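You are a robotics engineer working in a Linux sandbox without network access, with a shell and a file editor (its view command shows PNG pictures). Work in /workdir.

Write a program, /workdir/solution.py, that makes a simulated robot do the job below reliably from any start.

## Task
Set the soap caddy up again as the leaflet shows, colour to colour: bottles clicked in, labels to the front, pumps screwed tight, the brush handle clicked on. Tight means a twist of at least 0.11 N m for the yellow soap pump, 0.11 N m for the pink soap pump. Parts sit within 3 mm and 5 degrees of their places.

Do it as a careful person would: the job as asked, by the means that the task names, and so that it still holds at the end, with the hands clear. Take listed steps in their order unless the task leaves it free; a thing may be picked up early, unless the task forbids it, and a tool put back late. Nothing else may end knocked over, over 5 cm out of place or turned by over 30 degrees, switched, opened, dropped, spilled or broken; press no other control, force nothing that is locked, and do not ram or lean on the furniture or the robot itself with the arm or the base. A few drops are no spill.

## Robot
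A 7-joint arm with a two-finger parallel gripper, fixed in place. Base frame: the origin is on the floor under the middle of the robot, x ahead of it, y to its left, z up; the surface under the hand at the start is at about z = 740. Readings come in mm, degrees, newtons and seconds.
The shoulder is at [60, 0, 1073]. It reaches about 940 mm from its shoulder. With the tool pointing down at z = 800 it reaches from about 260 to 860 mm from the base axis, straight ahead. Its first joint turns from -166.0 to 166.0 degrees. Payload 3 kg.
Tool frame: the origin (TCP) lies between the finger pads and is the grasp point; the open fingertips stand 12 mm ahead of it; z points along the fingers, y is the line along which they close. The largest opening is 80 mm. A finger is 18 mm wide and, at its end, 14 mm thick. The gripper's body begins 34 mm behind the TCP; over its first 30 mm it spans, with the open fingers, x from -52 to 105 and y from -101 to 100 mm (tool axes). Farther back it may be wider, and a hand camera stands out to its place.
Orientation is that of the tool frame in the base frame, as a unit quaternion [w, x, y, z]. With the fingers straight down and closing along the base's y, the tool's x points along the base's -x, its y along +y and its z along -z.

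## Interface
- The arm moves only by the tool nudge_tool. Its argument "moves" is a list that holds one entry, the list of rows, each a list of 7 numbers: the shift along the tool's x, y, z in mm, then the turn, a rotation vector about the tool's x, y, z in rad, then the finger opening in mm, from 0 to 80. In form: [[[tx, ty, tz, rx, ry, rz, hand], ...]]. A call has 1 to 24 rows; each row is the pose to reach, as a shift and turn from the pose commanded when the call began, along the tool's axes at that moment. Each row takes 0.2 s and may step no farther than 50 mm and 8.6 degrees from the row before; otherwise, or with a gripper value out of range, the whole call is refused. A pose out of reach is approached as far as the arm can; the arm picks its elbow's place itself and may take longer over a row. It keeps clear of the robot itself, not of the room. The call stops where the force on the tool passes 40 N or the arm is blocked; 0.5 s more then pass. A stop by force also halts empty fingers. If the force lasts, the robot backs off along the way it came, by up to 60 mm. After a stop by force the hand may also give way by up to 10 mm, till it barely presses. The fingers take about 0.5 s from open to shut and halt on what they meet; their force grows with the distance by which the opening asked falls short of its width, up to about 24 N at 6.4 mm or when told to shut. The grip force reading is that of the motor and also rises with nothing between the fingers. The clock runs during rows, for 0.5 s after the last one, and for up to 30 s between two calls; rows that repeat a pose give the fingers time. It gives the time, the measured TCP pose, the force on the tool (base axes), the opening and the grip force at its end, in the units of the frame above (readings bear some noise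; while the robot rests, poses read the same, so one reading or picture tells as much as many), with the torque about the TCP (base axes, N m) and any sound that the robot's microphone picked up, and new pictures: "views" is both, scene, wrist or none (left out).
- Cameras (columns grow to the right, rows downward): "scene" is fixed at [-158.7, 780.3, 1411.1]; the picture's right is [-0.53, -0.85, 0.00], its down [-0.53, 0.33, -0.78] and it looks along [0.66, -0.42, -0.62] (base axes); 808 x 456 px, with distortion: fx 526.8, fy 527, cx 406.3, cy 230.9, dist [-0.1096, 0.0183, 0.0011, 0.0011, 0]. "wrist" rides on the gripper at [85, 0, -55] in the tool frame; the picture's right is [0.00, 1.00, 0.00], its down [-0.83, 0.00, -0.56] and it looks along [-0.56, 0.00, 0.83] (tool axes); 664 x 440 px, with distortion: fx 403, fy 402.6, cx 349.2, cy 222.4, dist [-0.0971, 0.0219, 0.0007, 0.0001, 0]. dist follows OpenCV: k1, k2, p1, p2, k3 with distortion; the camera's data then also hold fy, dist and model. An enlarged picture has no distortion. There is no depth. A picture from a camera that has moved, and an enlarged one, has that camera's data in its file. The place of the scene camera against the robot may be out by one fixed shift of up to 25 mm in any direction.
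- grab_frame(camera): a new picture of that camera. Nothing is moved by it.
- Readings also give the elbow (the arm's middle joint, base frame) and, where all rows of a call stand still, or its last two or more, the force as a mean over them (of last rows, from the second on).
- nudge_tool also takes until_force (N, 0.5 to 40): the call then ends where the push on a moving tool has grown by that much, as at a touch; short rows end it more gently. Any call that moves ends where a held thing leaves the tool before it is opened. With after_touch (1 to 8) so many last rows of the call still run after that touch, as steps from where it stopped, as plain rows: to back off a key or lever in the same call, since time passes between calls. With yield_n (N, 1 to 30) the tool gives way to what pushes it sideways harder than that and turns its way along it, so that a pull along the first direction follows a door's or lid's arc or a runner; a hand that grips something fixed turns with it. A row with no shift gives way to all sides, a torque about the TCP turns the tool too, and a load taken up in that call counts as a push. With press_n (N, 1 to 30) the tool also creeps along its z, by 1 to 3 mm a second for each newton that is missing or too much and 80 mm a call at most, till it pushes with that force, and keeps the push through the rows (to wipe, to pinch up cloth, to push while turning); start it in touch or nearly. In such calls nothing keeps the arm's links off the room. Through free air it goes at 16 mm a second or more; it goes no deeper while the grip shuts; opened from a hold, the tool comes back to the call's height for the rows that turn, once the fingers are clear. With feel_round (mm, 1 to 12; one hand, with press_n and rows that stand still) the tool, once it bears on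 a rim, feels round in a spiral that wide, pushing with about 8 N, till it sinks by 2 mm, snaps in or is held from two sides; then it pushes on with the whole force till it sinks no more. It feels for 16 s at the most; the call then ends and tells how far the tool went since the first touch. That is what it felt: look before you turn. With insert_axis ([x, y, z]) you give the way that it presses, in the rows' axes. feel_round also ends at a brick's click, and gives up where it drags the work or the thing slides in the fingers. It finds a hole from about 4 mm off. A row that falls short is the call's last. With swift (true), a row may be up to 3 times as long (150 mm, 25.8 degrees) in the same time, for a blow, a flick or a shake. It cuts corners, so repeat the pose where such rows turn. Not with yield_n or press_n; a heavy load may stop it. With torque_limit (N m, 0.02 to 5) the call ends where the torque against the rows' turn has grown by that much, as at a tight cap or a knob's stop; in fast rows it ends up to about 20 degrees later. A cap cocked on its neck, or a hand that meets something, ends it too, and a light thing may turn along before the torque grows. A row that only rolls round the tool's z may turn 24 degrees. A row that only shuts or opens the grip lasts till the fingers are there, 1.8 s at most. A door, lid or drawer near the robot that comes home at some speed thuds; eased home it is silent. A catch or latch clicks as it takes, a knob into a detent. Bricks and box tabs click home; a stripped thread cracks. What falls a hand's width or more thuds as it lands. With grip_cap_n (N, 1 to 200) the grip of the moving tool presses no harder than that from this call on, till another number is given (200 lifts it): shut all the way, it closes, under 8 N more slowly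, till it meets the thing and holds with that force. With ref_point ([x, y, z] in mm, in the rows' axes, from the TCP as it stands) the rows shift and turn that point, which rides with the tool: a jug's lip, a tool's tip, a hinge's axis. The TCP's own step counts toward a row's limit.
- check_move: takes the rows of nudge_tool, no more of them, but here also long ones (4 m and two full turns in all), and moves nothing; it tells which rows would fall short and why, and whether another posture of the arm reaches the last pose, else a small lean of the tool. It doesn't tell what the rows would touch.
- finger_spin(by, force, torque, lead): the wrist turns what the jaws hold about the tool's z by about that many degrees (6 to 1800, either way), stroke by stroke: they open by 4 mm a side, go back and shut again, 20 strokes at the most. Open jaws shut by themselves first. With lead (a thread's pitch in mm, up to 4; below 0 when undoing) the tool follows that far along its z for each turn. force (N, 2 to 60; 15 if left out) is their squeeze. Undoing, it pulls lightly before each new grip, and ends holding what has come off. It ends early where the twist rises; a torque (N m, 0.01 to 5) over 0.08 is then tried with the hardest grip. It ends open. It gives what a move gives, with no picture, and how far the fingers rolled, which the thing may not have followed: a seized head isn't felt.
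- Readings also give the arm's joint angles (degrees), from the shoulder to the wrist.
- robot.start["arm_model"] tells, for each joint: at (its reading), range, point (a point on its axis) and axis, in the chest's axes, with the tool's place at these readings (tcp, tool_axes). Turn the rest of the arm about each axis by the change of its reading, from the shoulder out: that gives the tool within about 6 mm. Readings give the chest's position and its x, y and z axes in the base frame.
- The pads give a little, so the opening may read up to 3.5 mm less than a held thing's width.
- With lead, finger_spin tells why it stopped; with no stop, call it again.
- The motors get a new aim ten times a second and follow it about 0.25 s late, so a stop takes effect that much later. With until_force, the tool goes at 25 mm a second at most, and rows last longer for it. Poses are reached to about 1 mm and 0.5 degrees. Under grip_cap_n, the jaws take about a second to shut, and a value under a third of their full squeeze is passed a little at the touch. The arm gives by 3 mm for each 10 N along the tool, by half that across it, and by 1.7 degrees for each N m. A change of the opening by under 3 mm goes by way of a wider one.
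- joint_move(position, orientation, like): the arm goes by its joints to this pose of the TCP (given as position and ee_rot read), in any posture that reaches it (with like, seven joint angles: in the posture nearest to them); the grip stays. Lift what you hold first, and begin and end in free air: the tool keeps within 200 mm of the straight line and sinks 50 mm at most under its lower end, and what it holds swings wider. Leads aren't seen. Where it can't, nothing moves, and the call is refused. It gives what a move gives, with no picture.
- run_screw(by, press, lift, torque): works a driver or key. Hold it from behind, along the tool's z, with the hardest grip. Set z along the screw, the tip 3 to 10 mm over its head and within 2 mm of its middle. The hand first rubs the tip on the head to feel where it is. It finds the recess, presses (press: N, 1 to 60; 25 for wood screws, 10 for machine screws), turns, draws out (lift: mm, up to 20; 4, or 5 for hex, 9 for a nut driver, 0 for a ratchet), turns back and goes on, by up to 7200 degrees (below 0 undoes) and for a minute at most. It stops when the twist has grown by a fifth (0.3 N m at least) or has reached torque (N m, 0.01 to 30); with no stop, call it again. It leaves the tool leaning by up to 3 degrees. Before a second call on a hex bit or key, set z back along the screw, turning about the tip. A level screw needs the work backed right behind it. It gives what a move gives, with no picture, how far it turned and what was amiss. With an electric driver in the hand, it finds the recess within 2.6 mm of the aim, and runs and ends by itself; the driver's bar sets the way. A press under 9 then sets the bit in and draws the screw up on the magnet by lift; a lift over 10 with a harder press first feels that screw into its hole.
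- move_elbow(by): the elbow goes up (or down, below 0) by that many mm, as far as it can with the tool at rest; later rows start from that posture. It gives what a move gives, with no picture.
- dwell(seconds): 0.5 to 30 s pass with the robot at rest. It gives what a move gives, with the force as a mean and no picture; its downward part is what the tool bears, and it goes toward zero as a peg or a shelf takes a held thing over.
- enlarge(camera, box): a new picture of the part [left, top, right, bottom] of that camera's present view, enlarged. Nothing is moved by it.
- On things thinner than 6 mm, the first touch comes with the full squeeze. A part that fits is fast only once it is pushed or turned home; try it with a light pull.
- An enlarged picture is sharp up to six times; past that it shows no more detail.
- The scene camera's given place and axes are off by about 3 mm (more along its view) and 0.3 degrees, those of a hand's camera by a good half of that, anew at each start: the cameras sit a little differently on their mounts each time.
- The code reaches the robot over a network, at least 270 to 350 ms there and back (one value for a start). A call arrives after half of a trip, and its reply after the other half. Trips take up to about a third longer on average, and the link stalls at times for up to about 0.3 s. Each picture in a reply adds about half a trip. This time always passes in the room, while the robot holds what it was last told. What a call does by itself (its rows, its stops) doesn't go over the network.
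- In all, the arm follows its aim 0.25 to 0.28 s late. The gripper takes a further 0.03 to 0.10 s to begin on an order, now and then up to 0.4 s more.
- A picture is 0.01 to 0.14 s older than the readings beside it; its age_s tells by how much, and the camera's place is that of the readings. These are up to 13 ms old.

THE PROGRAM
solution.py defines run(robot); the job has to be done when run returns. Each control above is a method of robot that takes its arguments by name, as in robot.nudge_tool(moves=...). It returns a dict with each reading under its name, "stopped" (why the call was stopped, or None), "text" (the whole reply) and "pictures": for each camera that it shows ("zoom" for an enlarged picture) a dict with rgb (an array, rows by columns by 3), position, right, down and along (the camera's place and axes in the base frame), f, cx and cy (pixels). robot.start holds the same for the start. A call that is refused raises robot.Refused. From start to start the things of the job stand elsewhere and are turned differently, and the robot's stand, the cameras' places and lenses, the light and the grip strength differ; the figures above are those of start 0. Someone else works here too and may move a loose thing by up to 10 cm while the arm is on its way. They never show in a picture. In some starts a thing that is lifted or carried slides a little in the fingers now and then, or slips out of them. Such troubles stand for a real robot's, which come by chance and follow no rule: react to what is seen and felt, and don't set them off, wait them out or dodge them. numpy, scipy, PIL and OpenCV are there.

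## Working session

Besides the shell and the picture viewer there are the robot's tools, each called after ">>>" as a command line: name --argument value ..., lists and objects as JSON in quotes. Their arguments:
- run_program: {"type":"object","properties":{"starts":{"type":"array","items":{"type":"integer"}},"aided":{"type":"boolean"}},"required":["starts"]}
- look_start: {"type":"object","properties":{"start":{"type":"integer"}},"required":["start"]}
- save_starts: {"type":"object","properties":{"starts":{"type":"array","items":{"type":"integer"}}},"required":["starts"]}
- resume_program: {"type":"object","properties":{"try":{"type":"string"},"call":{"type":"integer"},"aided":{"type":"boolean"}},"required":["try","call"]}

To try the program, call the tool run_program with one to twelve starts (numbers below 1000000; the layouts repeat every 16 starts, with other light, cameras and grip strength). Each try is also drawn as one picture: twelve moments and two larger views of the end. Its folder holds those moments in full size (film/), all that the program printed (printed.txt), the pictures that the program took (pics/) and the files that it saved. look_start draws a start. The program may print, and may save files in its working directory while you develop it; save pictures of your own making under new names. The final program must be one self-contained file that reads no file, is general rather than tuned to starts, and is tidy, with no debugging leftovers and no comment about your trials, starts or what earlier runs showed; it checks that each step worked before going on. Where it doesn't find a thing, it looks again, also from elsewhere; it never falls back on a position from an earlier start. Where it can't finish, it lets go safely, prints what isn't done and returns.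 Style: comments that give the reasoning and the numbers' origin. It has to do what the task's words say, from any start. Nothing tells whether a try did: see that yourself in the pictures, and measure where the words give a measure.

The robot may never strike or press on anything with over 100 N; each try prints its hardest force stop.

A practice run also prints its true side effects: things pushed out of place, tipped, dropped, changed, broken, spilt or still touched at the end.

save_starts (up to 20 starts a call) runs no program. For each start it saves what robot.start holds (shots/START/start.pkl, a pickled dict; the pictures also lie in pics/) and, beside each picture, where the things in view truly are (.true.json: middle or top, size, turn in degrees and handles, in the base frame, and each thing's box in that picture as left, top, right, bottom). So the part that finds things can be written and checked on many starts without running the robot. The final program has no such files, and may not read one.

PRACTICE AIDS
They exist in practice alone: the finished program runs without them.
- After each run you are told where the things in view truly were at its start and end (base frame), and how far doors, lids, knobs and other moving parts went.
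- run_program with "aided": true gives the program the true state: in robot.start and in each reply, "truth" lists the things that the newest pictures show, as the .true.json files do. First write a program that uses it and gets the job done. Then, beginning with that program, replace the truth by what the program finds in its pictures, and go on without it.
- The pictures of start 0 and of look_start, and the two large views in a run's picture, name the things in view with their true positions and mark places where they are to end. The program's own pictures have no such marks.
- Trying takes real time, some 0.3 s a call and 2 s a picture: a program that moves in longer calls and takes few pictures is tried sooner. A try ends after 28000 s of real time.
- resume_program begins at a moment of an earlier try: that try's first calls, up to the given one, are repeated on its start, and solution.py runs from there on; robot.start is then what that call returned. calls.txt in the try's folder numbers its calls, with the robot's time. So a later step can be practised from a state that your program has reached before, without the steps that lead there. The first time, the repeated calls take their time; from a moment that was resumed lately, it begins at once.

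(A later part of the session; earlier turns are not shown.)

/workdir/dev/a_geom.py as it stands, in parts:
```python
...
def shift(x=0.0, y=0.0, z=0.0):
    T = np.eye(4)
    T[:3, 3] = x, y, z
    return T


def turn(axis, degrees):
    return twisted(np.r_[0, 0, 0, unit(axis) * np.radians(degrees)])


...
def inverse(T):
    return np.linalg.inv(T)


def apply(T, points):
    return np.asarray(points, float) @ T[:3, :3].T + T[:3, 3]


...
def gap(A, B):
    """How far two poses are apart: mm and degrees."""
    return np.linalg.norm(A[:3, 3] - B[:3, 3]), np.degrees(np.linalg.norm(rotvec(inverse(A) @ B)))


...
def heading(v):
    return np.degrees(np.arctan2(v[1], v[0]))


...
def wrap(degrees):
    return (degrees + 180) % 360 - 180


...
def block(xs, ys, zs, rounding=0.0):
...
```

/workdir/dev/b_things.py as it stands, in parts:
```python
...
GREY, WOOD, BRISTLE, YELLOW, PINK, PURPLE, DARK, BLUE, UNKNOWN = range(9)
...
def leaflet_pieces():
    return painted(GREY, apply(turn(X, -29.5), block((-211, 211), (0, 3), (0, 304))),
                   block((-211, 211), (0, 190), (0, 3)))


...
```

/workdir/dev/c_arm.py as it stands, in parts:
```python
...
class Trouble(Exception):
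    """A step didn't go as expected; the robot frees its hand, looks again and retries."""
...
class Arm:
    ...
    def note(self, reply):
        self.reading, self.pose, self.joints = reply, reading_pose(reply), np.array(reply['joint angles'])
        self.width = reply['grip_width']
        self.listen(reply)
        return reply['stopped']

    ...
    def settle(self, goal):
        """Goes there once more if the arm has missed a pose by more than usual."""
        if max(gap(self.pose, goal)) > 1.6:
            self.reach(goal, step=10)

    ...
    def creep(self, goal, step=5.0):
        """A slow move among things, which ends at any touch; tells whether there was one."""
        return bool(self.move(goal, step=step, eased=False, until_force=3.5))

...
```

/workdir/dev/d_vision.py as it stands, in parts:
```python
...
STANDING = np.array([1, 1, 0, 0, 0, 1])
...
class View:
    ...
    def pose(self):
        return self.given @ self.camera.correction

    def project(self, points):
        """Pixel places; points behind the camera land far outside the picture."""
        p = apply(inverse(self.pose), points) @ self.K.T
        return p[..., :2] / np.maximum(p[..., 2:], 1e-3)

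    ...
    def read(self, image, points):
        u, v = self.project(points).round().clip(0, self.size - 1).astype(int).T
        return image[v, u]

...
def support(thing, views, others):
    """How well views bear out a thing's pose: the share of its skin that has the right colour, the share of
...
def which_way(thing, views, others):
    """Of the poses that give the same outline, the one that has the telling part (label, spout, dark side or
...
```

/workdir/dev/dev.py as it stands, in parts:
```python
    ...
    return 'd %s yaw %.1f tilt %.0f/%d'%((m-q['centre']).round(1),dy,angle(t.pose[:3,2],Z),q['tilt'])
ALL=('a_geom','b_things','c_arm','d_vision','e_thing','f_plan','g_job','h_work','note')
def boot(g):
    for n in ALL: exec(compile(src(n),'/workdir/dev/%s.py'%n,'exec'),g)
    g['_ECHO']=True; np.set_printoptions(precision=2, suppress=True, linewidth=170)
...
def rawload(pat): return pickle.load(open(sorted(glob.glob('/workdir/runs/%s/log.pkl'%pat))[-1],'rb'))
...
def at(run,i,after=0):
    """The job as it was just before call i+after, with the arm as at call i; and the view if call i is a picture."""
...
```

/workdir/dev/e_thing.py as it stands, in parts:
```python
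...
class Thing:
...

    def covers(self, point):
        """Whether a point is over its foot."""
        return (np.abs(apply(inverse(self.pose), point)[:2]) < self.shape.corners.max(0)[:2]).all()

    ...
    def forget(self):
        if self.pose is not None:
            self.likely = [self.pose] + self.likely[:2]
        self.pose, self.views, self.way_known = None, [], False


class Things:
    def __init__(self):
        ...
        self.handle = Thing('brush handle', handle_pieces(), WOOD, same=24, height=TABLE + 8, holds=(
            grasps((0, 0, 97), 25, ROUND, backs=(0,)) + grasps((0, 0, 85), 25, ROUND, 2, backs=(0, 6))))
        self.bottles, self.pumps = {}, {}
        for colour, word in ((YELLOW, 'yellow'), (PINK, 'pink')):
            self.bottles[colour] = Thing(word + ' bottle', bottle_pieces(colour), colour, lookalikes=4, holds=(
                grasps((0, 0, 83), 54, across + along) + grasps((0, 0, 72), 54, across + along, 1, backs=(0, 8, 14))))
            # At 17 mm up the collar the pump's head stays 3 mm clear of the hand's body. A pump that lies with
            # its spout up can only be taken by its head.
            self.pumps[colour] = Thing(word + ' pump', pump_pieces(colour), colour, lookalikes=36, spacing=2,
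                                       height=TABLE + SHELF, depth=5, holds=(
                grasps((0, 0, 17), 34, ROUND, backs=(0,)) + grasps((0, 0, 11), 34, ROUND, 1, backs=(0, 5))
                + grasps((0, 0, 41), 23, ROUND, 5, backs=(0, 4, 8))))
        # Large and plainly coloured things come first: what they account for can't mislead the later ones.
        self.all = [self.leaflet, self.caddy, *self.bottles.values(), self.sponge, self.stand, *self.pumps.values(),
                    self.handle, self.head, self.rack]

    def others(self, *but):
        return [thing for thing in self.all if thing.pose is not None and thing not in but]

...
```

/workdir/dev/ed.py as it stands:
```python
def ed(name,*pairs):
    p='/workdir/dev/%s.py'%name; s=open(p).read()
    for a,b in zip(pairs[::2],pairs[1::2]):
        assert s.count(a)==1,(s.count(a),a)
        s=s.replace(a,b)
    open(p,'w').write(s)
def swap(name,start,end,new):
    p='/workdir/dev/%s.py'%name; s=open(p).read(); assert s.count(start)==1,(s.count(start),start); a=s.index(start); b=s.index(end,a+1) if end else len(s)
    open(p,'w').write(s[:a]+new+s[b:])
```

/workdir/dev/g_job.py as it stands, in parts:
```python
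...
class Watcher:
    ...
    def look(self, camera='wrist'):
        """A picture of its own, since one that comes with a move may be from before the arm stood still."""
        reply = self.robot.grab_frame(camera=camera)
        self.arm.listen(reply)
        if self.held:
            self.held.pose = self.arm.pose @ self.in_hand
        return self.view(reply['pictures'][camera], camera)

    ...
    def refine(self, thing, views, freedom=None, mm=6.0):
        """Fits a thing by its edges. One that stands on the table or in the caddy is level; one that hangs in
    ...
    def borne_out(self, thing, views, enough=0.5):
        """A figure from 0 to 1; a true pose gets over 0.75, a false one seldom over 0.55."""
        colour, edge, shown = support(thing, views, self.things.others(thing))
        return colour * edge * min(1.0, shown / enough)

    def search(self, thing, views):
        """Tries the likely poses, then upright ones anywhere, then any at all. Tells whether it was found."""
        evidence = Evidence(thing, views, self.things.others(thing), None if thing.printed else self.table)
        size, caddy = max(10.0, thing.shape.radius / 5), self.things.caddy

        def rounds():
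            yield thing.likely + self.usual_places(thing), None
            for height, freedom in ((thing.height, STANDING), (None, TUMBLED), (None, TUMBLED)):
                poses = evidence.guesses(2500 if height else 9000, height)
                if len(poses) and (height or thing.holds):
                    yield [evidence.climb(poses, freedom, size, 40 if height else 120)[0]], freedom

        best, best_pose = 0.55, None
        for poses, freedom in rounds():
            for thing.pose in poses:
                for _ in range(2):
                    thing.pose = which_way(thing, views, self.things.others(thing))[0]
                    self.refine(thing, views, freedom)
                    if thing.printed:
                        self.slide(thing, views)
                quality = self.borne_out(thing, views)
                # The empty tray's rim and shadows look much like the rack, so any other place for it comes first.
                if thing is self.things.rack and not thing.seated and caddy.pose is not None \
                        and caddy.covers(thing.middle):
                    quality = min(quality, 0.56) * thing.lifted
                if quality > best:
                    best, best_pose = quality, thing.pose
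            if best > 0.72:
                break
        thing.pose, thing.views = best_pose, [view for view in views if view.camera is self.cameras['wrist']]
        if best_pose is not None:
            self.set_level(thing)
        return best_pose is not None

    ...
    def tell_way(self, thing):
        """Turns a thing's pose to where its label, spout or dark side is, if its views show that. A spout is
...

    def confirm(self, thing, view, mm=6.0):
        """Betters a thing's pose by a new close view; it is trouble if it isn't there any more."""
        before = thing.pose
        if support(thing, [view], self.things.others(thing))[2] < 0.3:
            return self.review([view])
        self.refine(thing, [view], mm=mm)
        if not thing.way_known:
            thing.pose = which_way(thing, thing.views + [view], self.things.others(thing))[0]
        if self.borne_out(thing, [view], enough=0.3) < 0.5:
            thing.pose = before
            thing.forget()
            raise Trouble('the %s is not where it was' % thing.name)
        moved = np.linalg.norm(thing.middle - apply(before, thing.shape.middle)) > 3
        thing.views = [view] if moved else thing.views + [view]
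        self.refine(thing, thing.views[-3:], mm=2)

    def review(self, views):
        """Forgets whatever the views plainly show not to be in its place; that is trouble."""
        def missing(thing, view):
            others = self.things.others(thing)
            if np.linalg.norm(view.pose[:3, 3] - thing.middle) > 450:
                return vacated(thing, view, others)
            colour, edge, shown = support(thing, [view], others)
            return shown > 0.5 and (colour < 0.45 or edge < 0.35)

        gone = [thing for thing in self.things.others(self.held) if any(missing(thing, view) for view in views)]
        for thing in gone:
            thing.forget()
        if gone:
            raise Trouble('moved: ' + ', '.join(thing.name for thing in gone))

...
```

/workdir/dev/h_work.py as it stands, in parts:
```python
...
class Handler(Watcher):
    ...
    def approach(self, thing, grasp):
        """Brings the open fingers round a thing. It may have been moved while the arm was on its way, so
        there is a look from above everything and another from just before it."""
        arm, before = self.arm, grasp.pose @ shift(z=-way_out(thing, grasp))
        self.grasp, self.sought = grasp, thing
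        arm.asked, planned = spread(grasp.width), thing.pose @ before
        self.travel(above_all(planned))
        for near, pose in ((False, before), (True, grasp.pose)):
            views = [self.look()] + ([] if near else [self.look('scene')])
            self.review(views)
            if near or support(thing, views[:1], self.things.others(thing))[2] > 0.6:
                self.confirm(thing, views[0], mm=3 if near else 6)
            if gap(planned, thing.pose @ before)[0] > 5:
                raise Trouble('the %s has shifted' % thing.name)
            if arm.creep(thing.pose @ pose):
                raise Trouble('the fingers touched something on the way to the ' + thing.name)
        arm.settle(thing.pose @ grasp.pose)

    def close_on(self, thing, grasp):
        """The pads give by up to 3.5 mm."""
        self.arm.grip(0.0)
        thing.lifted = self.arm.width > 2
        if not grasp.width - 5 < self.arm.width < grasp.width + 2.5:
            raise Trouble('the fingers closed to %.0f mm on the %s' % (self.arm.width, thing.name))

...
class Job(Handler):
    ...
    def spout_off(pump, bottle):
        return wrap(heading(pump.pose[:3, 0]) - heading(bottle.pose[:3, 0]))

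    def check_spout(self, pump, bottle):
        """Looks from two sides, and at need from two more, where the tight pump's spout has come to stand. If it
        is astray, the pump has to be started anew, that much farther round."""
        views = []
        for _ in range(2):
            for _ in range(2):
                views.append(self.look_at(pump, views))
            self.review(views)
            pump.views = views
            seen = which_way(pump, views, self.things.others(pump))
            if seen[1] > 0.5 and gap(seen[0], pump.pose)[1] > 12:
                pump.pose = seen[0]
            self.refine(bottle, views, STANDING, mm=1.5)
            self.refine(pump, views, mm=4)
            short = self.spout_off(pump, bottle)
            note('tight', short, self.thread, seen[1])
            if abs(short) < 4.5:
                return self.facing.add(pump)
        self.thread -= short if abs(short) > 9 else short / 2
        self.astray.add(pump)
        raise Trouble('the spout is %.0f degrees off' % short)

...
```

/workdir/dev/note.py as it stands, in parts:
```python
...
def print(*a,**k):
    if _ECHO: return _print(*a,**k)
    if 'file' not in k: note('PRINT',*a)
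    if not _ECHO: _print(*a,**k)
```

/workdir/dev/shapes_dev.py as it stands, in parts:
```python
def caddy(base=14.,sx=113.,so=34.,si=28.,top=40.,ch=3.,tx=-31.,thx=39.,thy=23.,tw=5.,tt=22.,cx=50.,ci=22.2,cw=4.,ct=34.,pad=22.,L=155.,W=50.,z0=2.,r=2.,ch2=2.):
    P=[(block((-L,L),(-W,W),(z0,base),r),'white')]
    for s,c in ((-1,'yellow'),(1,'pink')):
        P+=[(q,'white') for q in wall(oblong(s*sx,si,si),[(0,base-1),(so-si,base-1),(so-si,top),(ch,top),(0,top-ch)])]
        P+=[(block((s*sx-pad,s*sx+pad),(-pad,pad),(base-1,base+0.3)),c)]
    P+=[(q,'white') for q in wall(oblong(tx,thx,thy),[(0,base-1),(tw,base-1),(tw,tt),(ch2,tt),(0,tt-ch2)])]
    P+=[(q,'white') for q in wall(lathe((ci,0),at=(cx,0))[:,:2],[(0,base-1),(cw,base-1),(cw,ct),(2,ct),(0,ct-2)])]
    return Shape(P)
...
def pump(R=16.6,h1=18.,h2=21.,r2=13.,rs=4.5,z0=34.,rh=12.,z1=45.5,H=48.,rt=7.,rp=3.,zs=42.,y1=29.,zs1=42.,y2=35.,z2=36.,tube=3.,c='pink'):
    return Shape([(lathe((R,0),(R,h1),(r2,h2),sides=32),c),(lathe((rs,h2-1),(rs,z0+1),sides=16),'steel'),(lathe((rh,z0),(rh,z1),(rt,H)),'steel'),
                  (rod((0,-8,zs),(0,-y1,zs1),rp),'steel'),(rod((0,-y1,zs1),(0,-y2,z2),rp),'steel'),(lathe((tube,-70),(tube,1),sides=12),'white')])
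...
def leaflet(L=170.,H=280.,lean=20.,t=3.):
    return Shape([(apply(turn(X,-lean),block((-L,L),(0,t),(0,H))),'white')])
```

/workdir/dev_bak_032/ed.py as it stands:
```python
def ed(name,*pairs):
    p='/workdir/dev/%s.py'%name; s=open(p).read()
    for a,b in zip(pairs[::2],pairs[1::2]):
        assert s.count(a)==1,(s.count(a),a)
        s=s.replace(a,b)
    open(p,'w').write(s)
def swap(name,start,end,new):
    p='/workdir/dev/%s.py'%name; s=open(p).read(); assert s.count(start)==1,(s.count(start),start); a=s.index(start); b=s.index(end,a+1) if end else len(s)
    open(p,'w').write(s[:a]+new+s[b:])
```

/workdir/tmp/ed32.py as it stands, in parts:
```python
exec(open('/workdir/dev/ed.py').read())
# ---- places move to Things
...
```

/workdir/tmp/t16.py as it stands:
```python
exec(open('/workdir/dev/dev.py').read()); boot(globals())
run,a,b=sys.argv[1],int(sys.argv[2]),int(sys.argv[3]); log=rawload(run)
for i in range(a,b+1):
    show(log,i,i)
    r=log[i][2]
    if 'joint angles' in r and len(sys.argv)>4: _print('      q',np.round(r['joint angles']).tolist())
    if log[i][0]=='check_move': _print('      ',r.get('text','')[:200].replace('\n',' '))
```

```bash
cd /workdir; export OMP_NUM_THREADS=1 OPENBLAS_NUM_THREADS=1; cat > tmp/t22.py <<'E'
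exec(open('/workdir/dev/dev.py').read()); boot(globals())
E1=[];E2=[]
for run in sys.argv[1:]:
    log=rawload(run); notes=open('/workdir/runs/%s/notes.txt'%run).read()
    for m in re.finditer(r'\[(\d+)\] tight ',notes):
        n=int(m[1]); idx=[i for i in range(n,0,-1) if log[i][0]=='grab_frame'][:2]; vs=[]
        for i in idx[::-1]: J,v=at(run,i,idx[0]-i); vs.append(v)
        c=min((YELLOW,PINK),key=lambda c:np.linalg.norm(v.project(J.things.pumps[c].middle)-v.K[:2,2])); pump=J.things.pumps[c]; P=pump.pose; true=J.tr[pump.name]['yaw']
        P=P@turn(Z,true-heading(P[:3,0])); out=[]; raw=[]
        for d in (-23,-12,-6,0,5,11,18):
            pump.pose=P@turn(Z,d); pump.pose,lead=which_way(pump,vs,J.things.others(pump)); raw.append(wrap(heading(pump.pose[:3,0])-true))
            J.refine(pump,vs,mm=4); out.append(wrap(heading(pump.pose[:3,0])-true))
        print(run,n,pump.name[0],'lead %.1f'%lead,np.round(raw).astype(int).tolist(),np.round(out).astype(int).tolist())
E
python tmp/t22.py 033_start45 033_start32 033_start34 033_start35 > tmp/o1.txt 2>&1 & python tmp/t22.py 033_start38 033_start40 033_start42 033_start46 033_start47 033_start5; wait; cat tmp/o1.txt
```

```text
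033_start38 249 y lead 1.6 [-3, -2, 4, 0, 5, 1, -2] [0, 0, 7, 0, 7, 0, 0]
033_start38 365 p lead 1.7 [-3, -2, 4, 0, 5, 1, -2] [0, 0, 0, 0, 1, 0, 0]
033_start40 257 y lead 2.2 [-3, -2, -6, 0, -5, 1, -2] [1, 1, 0, 0, 0, 1, 1]
033_start40 348 p lead 2.0 [-3, -2, 4, 0, -5, 1, -2] [0, 0, 0, 1, 0, 0, 0]
033_start42 410 y lead 1.9 [-3, -2, -6, 0, -5, 1, -2] [1, 0, 1, 1, 0, 1, 0]
033_start42 496 p lead 2.4 [-3, -2, -6, 0, -5, 1, -2] [0, 0, 0, 1, 0, 0, 0]
033_start46 251 y lead 1.4 [-3, -2, 4, 0, 5, 1, -2] [1, 1, 1, 1, 1, 1, 1]
033_start46 343 p lead 2.1 [-3, -2, 4, 0, 5, 1, -2] [1, 1, 1, 1, 2, 1, 1]
033_start47 273 y lead 1.2 [-3, -2, -6, 0, -5, 1, -2] [1, 1, 1, 1, 1, 1, 1]
033_start47 364 p lead 1.5 [-3, -2, 4, 0, -5, 1, -2] [0, 0, 0, 1, 0, 0, 0]
033_start5 255 y lead 1.4 [-3, -2, -6, 0, -5, 1, -2] [1, 1, 1, 1, 1, 1, 1]
033_start5 342 p lead 0.4 [-3, -2, 4, 0, 5, 1, -2] [1, 1, 1, 1, 1, 1, 1]
033_start45 265 y lead 0.8 [-3, -2, -6, 0, -5, 1, -2] [0, 0, 0, 0, 0, 0, 0]
033_start45 363 p lead 1.4 [-3, -2, -6, 0, -5, 1, -2] [0, 0, -10, 0, -10, 0, 0]
033_start45 372 p lead 1.2 [-3, -2, 4, 0, -5, 1, -2] [0, 0, 0, 0, 0, 0, 0]
033_start45 512 p lead 1.4 [-3, -2, -6, 0, -5, 1, -2] [0, 0, 0, 0, 0, 0, 0]
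033_start45 521 p lead 1.3 [-3, -2, 4, 0, -5, 1, -2] [0, 0, 0, 0, 0, 0, 0]
033_start45 667 p lead 1.5 [-3, -2, -6, 0, -5, 1, -2] [0, 0, -9, 1, 0, 0, 0]
033_start45 676 p lead 1.0 [-3, -2, 4, 0, 5, 1, -2] [0, 0, 0, 0, 0, 0, 0]
033_start45 820 p lead 1.3 [-3, -2, -6, 0, -5, 1, -2] [0, 0, 0, 0, 0, 0, 0]
033_start32 238 y lead 1.7 [-3, -2, -6, 0, -5, 1, -2] [0, 0, 0, 0, 0, 0, 0]
033_start32 323 p lead 2.1 [-3, -2, -6, 0, -5, 1, -2] [1, 1, 1, 1, 1, 1, 1]
033_start32 331 p lead 1.1 [-3, -2, 4, 0, 5, 1, -2] [0, 0, 1, 1, 0, 1, 0]
033_start32 472 p lead 1.4 [-3, -2, 4, 0, -5, 1, -2] [0, 0, 0, 0, -7, 0, 0]
033_start34 292 y lead 2.0 [-3, -2, 4, 0, -5, 1, -2] [1, 1, 1, 1, 1, 1, 1]
033_start34 379 p lead 0.7 [-3, -2, -6, 0, -5, 1, -2] [0, 0, 0, 0, 0, 0, 0]
033_start35 285 y lead 1.2 [-3, -2, -6, 0, -5, 1, -2] [0, -1, 0, 0, 0, 0, -1]
033_start35 372 p lead 0.9 [-3, -2, -6, 0, -5, 1, -2] [0, 0, 0, 0, 0, 0, 0]
```

```bash
cd /workdir; export OMP_NUM_THREADS=1 OPENBLAS_NUM_THREADS=1; python - <<'E'
exec(open('/workdir/dev/ed.py').read())
ed('e_thing','lookalikes=36','lookalikes=90',
'''    def covers(self, point):
        """Whether a point is over its foot."""
        return (np.abs(apply(inverse(self.pose), point)[:2]) < self.shape.corners.max(0)[:2]).all()''',
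'''    def covers(self, point, margin=0):
        """Whether a point is over its foot."""
        return self.pose is not None and \\
            (np.abs(apply(inverse(self.pose), point)[:2]) < self.shape.corners.max(0)[:2] + margin).all()''')
ed('a_geom' if False else 'b_things','''apply(turn(X, -29.5), block((-211, 211), (0, 3), (0, 304))),
                   block((-211, 211), (0, 190), (0, 3)))''','''apply(shift(y=-95) @ turn(X, -29.5), block((-211, 211), (0, 3), (0, 304))),
                   block((-211, 211), (-95, 95), (0, 3)))''')
ed('g_job','''        size, caddy = max(10.0, thing.shape.radius / 5), self.things.caddy
''','''        size, things = max(10.0, thing.shape.radius / 5), self.things
''',
'''                # The empty tray's rim and shadows look much like the rack, so any other place for it comes first.
                if thing is self.things.rack and not thing.seated and caddy.pose is not None \\
                        and caddy.covers(thing.middle):
                    quality = min(quality, 0.56) * thing.lifted
''','''                # The empty tray's rim and shadows look much like the rack, so any other place for it comes first.
                if thing is things.rack and not thing.seated and things.caddy.covers(thing.middle):
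                    quality = min(quality, 0.56) * thing.lifted
                if thing.holds and things.leaflet.covers(thing.middle, margin=10):
                    quality = 0                # only its picture
''')
swap('g_job','    def confirm(self','    def review(self','''    def confirm(self, thing, view, mm=6.0):
        """Betters a thing's pose by a new close view, and tells whether that shows enough of it to do so.
        It is trouble if the thing isn't there any more."""
        before = thing.pose
        if support(thing, [view], self.things.others(thing))[2] < 0.3:
            return False
        self.refine(thing, [view], mm=mm)
        if not thing.way_known:
            thing.pose = which_way(thing, thing.views + [view], self.things.others(thing))[0]
        if self.borne_out(thing, [view], enough=0.3) < 0.42:
            thing.pose = before
            thing.forget()
            raise Trouble('the %s is not where it was' % thing.name)
        moved = np.linalg.norm(thing.middle - apply(before, thing.shape.middle)) > 3
        thing.views = [view] if moved else thing.views + [view]
        self.refine(thing, thing.views[-3:], mm=2)
        return True

''')
swap('h_work','''        for near, pose in ((False''','    def close_on','''        seen = False
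        for near, pose in ((False, before), (True, grasp.pose)):
            views = [self.look()] + ([] if near else [self.look('scene')])
            self.review(views)
            if near or support(thing, views[:1], self.things.others(thing))[2] > 0.6:
                seen |= self.confirm(thing, views[0], mm=3 if near else 6)
            if gap(planned, thing.pose @ before)[0] > 5:
                raise Trouble('the %s has shifted' % thing.name)
            if near and not seen or arm.creep(thing.pose @ pose):
                thing.forget()
                raise Trouble('something is in the way of the fingers or the view at the ' + thing.name)
        arm.settle(thing.pose @ grasp.pose)

''')
ed('h_work','''            seen = which_way(pump, views, self.things.others(pump))
            if seen[1] > 0.5 and gap(seen[0], pump.pose)[1] > 12:
                pump.pose = seen[0]
            self.refine(bottle, views, STANDING, mm=1.5)
            self.refine(pump, views, mm=4)
            short = self.spout_off(pump, bottle)
            note('tight', short, self.thread, seen[1])
''','''            self.refine(bottle, views, STANDING, mm=1.5)
            for _ in range(2):                 # the colours find the spout to 2 degrees, its edges to one
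                self.tell_way(pump)
                self.refine(pump, views, mm=3)
            short = self.spout_off(pump, bottle)
            note('tight', short, self.thread)
''')
E
sed -i 's/pump.pose,lead=which_way(pump,vs,J.things.others(pump)); raw.append(wrap(heading(pump.pose\[:3,0\])-true))/pump.views=vs; lead=J.tell_way(pump); raw.append(wrap(heading(pump.pose[:3,0])-true)); J.refine(pump,vs,mm=3); J.tell_way(pump)/; s/J.refine(pump,vs,mm=4); out/J.refine(pump,vs,mm=3); out/' tmp/t22.py
cat >> dev/dev.py <<'E'
_at=at
def at(run,i,after=0):
    J,v=_at(run,i,after)
    if int(run[:3])<=33 and J.things.leaflet.pose is not None: J.things.leaflet.pose=J.things.leaflet.pose@shift(y=95)
    return J,v
E
python tmp/t22.py 033_start45 033_start32  2>&1 | grep -v "way " > tmp/o1.txt & python tmp/t22.py 033_start38 033_start5 033_start34 033_start46| grep -v "way "; wait; cat tmp/o1.txt; grep -n "^\[2[5-9]" runs/033_start38/notes.txt | cut -c1-140 | head -24
```

```text
033_start38 249 y lead 1.0 [1, 0, 2, 0, 1, 3, 2] [4, 2, 1, 2, 4, 3, 1]
033_start38 365 p lead 1.0 [1, 0, -2, 0, 1, -1, -2] [0, 0, 0, 0, 0, 0, 0]
033_start5 255 y lead 1.0 [1, 0, -2, 0, 1, -1, -2] [0, 1, 1, 1, 0, 1, 1]
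033_start5 342 p lead 1.0 [-3, 0, -2, 0, 1, -1, -2] [1, 1, 1, 1, 1, 1, 1]
033_start34 292 y lead 1.0 [1, 0, -2, 0, 1, -1, -2] [1, 1, 1, 1, 1, 1, 1]
033_start34 379 p lead 1.0 [-3, -8, -2, -8, -3, -1, -2] [0, 0, 0, 0, 0, 0, 0]
033_start46 251 y lead 1.0 [1, 0, -2, 0, 1, -1, -2] [1, 1, 1, 1, 1, 1, 1]
033_start46 343 p lead 1.0 [1, 0, 2, 0, 1, 3, 2] [1, 1, 1, 1, 1, 1, 1]
033_start45 265 y lead 1.0 [-3, 0, -2, 0, -3, -1, -2] [0, -1, -1, -1, 0, -1, -1]
033_start45 363 p lead 1.0 [-3, -4, -2, -4, -3, -5, -2] [0, 0, 0, 0, 0, 0, 0]
033_start45 372 p lead 1.0 [1, 0, 2, 0, 1, -1, 2] [0, 0, 0, 0, 0, 0, 0]
033_start45 512 p lead 1.0 [-3, -4, -2, -4, -3, -5, -2] [0, 1, 0, 1, 0, 0, 0]
033_start45 521 p lead 1.0 [1, 0, -2, 0, 1, -1, -2] [0, 0, 0, 0, 0, 0, 0]
033_start45 667 p lead 1.0 [-3, -4, -2, -4, -3, -1, -2] [0, 0, 0, 0, 0, 0, 0]
033_start45 676 p lead 1.0 [1, 0, 2, 0, 1, -1, 2] [0, 0, 0, 0, 0, 0, 0]
033_start45 820 p lead 1.0 [-3, -4, -2, -4, -3, -5, -2] [-1, 0, -1, 0, -1, 0, -1]
033_start32 238 y lead 1.0 [-3, 0, -2, 0, -3, -1, -2] [0, 0, 0, 0, 0, 0, 0]
033_start32 323 p lead 1.0 [-3, -4, -2, -4, -3, -1, -2] [1, 1, 1, 1, 1, 1, 1]
033_start32 331 p lead 1.0 [1, 0, 2, 0, 1, 3, 2] [1, 0, 1, 0, 1, 1, 1]
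033_start32 472 p lead 1.0 [1, 0, -2, 0, 1, -1, -2] [0, 0, 0, 0, 0, 0, 0]
75:[261] in hand pink pump 0.85 [-0.23, 0.71, -0.26, -0.42, -0.62, 0.0]
76:[262] PRINT pink pump on its bottle: there is no clear way for the pink pump
77:[267] in hand pink pump 0.86 [0.04, 0.29, 0.16, 0.07, -0.19, 0.0]
78:[270] seat pink pump high 0.18 [-0.31, -0.8] [-1.1, 0.3, 3.8] []
79:[270] seat pink pump high 0.18 [-0.31, -0.8] [-1.1, 0.3, 3.8] []
80:[276] done pink pump on its bottle False
81:[276] plan pink pump 1.70 tilt [0.0, 0.0] [0.0, 0.0, 17.0]
82:[292] in hand pink pump 0.73 [-0.93, -0.64, 0.61, 0.12, -0.65, -0.02]
83:[296] in hand pink pump 0.83 [-0.25, 0.02, -0.69, -0.52, -0.42, -0.02]
84:[296] track caddy [-0.11, 0.51] 0.06
85:[296] track pink bottle [-0.36, -0.03] 0.57
86:[299] seat pink pump high 0.16 [-0.36, -0.1] [-1.6, 0.2, 3.2] ['pop']
87:[299] seat pink pump high 0.16 [-0.36, -0.1] [-1.6, 0.2, 3.2] ['pop']
```

```bash
cd /workdir; export OMP_NUM_THREADS=1 OPENBLAS_NUM_THREADS=1; python tmp/t16.py 033_start38 252 292 q | cut -c1-150 | grep -v "^[0-9]* grab" | awk '/^      q/{q=$0; getline n; print prev, q; prev=n; next} {if(prev!="") print prev; prev=$0} END{print prev}' | cut -c1-210 | head -50
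```

```text
252 nudge 8x[81.4,204.4,0.2,-0.5,0.3,18.3] g46  t576.1 p[733.9,80.2,993.9] y-168.4 f[-0.4,0.1,0.1] tq-0.02 w46.5       q [145.0, -39.0, -127.0, 92.0, -33.0, 66.0, -166.0]
253 nudge 2x[-0.5,-0.5,51.9,-0.0,0.1,0.0] g46  t577.3 p[734.2,80.8,942.3] y-168.4 f[-0.1,1.1,-0.6] tq-0.02 w46.5       q [146.0, -43.0, -128.0, 94.0, -38.0, 62.0, -164.0]
256 nudge 11x[-0.1,0.4,50.4,0.5,-0.3,0.3] g46 {'until_': 3.5} t582.5 p[733.2,79.7,892.0] y-168.9 f[0.4,0.3,-0.1] tq-0.01 w46.5       q [146.0, -48.0, -129.0, 94.0, -43.0, 59.0, -160.0]
258 nudge 11x[0.4,-0.1,52.9,0.2,0.0,-0.3] g46 {'until_': 3.5} t586.6 p[734.5,80.0,839.2] y-168.4 f[0.1,0.9,0.5] tq0.03 w46.5       q [147.0, -54.0, -131.0, 94.0, -47.0, 55.0, -159.0]
259 nudge 1x[0.0,0.0,0.0,0.0,0.0,0.0] g0  t588.4 p[734.5,79.9,839.2] y-168.4 f[-0.09,0.26,0.03] tq0.03 w32.7       q [147.0, -54.0, -131.0, 94.0, -47.0, 55.0, -159.0]
260 nudge 13x[0.2,-0.2,-80.0,0.1,0.0,-0.0] g0  t591.9 p[734.4,80.2,919.4] y-168.4 f[0.0,0.3,0.0] tq0.00 w32.7       q [143.0, -48.0, -125.0, 94.0, -43.0, 62.0, -161.0]
262 move_ t594.4 p[734.3,80.4,919.4] y-168.4 f[-0.1,-0.2,0.3] tq-0.01 w32.7       q [163.0, -35.0, -152.0, 96.0, -19.0, 54.0, -174.0]
263 nudge 2x[-0.1,-0.5,-12.1,-0.0,-0.0,-0.0] g0  t598.2 p[734.2,81.2,931.3] y-168.4 f[0.4,0.0,-0.5] tq0.01 w32.7       q [161.0, -35.0, -149.0, 95.0, -21.0, 56.0, -172.0]
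264 move_ t599.3 p[734.2,81.2,931.1] y-168.4 f[0.0,0.6,0.5] tq0.00 w32.7       q [161.0, -35.0, -149.0, 95.0, -21.0, 56.0, -172.0]
265 check
       every row is in reach
266 nudge 1x[0.3,0.1,12.4,0.5,0.6,-0.0] g0  t600.7 p[734.9,81.0,920.1] y-168.4 f[1.1,0.3,0.4] tq0.01 w32.7       q [160.0, -36.0, -149.0, 96.0, -22.0, 54.0, -172.0]
268 nudge 1x[-0.2,-0.2,0.2,-0.0,0.2,-0.0] g0  t602.7 p[734.9,81.2,918.8] y-168.4 f[0.4,0.7,-1.0] tq-0.01 w32.7       q [158.0, -37.0, -146.0, 96.0, -23.0, 54.0, -171.0]
269 nudge 14x[-1.2,0.9,67.9,-0.0,0.1,-0.0] g0 {'until_': 3.5} t606.4 p[734.5,80.4,851.1] y-168.4 f[-0.3,0.2,-0.7] tq-0.02 w32.7       q [146.0, -52.0, -130.0, 95.0, -47.0, 55.0, -159.0]
270 nudge 16x[0.0,0.0,0.0,0.0,0.0,0.0] g0 {'press_': 4,'insert': [-0.020902663165229003,0.007927217546641128,0.9997500877192105],'yield_': 1} t610.4 p       q [146.0, -54.0, -131.0, 94.0, -48.0, 55.0, -159.0]
271 nudge 1x[0.0,0.0,0.0,0.0,0.0,0.0] g46  t612.0 p[734.3,80.1,839.3] y-168.4 f[-0.08,0.07,-0.07] tq0.02 w46.6       q [146.0, -54.0, -131.0, 94.0, -48.0, 55.0, -159.0]
272 nudge 6x[-0.1,0.1,-52.9,0.1,0.1,-0.0] g46  t614.0 p[733.0,79.4,889.9] y-168.4 f[0.0,0.7,0.1] tq-0.02 w46.6       q [143.0, -50.0, -126.0, 95.0, -45.0, 59.0, -160.0]
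274 nudge 7x[-0.6,-0.1,-38.4,-0.0,-0.0,0.0] g46  t617.1 p[732.7,79.3,928.1] y-168.4 f[-0.8,0.3,1.1] tq0.00 w46.6       q [142.0, -47.0, -124.0, 94.0, -42.0, 62.0, -161.0]
275 nudge 1x[0.2,-0.4,-13.3,-0.0,-0.0,-0.0] g46  t618.2 p[732.8,79.4,941.2] y-168.4 f[-1.4,0.7,0.2] tq-0.01 w46.6       q [142.0, -46.0, -123.0, 94.0, -42.0, 63.0, -162.0]
276 nudge 1x[0.0,0.0,0.0,0.0,0.0,0.0] g80  t619.4 p[732.1,80.1,941.6] y-168.4 f[-0.17,-0.25,0.13] tq0.01 w79.4       q [141.0, -46.0, -123.0, 94.0, -42.0, 63.0, -161.0]
277 move_ t623.4 p[732.0,80.1,941.9] y-168.4 f[0.3,0.4,-0.6] tq0.01 w79.4       q [162.0, -33.0, -150.0, 96.0, -18.0, 55.0, -174.0]
278 nudge 1x[-0.4,-0.6,-0.7,0.0,0.2,-0.0] g46  t626.7 p[732.0,80.0,941.8] y-168.4 f[0.1,-0.2,1.3] tq-0.01 w45.4       q [162.0, -33.0, -150.0, 96.0, -18.0, 55.0, -174.0]
279 nudge 6x[2.4,-1.5,-157.5,-0.1,-0.0,-0.0] g46  t628.7 p[731.6,79.6,1099.2] y-168.4 f[0.5,0.7,1.2] tq-0.02 w45.4       q [146.0, -32.0, -126.0, 84.0, -25.0, 76.0, -171.0]
280 nudge 1x[-0.3,0.2,-0.2,0.0,0.0,0.0] g46  t629.7 p[731.6,79.3,1099.4] y-168.4 f[-0.5,0.2,0.3] tq-0.01 w45.4       q [146.0, -32.0, -126.0, 84.0, -25.0, 76.0, -171.0]
281 joint t634.6 p[615.9,65.5,1100.2] y86.5 f[-0.1,-0.3,-0.5] tq-0.03 w45.4       q [23.0, 1.0, -16.0, 113.0, 0.0, 66.0, -80.0]
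282 check
       every row is in reach
283 nudge 4x[-21.0,-117.2,-0.3,0.2,-0.2,0.1] g46  t636.8 p[733.4,79.8,1099.9] y86.6 f[-0.4,1.3,0.3] tq0.02 w45.4       q [19.0, 23.0, -16.0, 83.0, 7.0, 74.0, -84.0]
284 nudge 6x[0.9,-0.1,158.0,-0.0,0.1,0.0] g46  t638.8 p[734.7,79.3,942.3] y86.5 f[0.3,0.7,0.1] tq0.00 w45.4       q [19.0, 31.0, -15.0, 95.0, 10.0, 55.0, -86.0]
287 nudge 11x[0.1,-0.0,50.2,-0.1,0.1,0.5] g46 {'until_': 3.5} t644.0 p[735.2,79.2,892.1] y85.7 f[0.2,-0.5,1.1] tq0.02 w45.4       q [19.0, 35.0, -14.0, 96.0, 10.0, 50.0, -85.0]
289 nudge 11x[-0.1,0.4,52.7,-0.0,0.1,-0.5] g46 {'until_': 3.5} t648.0 p[735.1,79.2,839.4] y86.2 f[-0.4,0.1,0.6] tq-0.03 w45.4       q [17.0, 40.0, -12.0, 96.0, 11.0, 45.0, -86.0]
290 nudge 1x[0.0,0.0,0.0,0.0,0.0,0.0] g0  t649.2 p[735.0,79.1,839.2] y86.2 f[0.2,-0.17,0.06] tq0.02 w33.5       q [17.0, 40.0, -12.0, 96.0, 11.0, 45.0, -86.0]
291 nudge 13x[0.2,-0.3,-79.9,0.1,0.0,0.1] g0  t652.7 p[735.2,79.1,919.5] y86.2 f[-0.3,0.4,-0.3] tq0.00 w33.5       q [18.0, 33.0, -13.0, 96.0, 9.0, 52.0, -85.0]
291 nudge 13x[0.2,-0.3,-79.9,0.1,0.0,0.1] g0  t652.7 p[735.2,79.1,919.5] y86.2 f[-0.3,0.4,-0.3] tq0.00 w33.5
```

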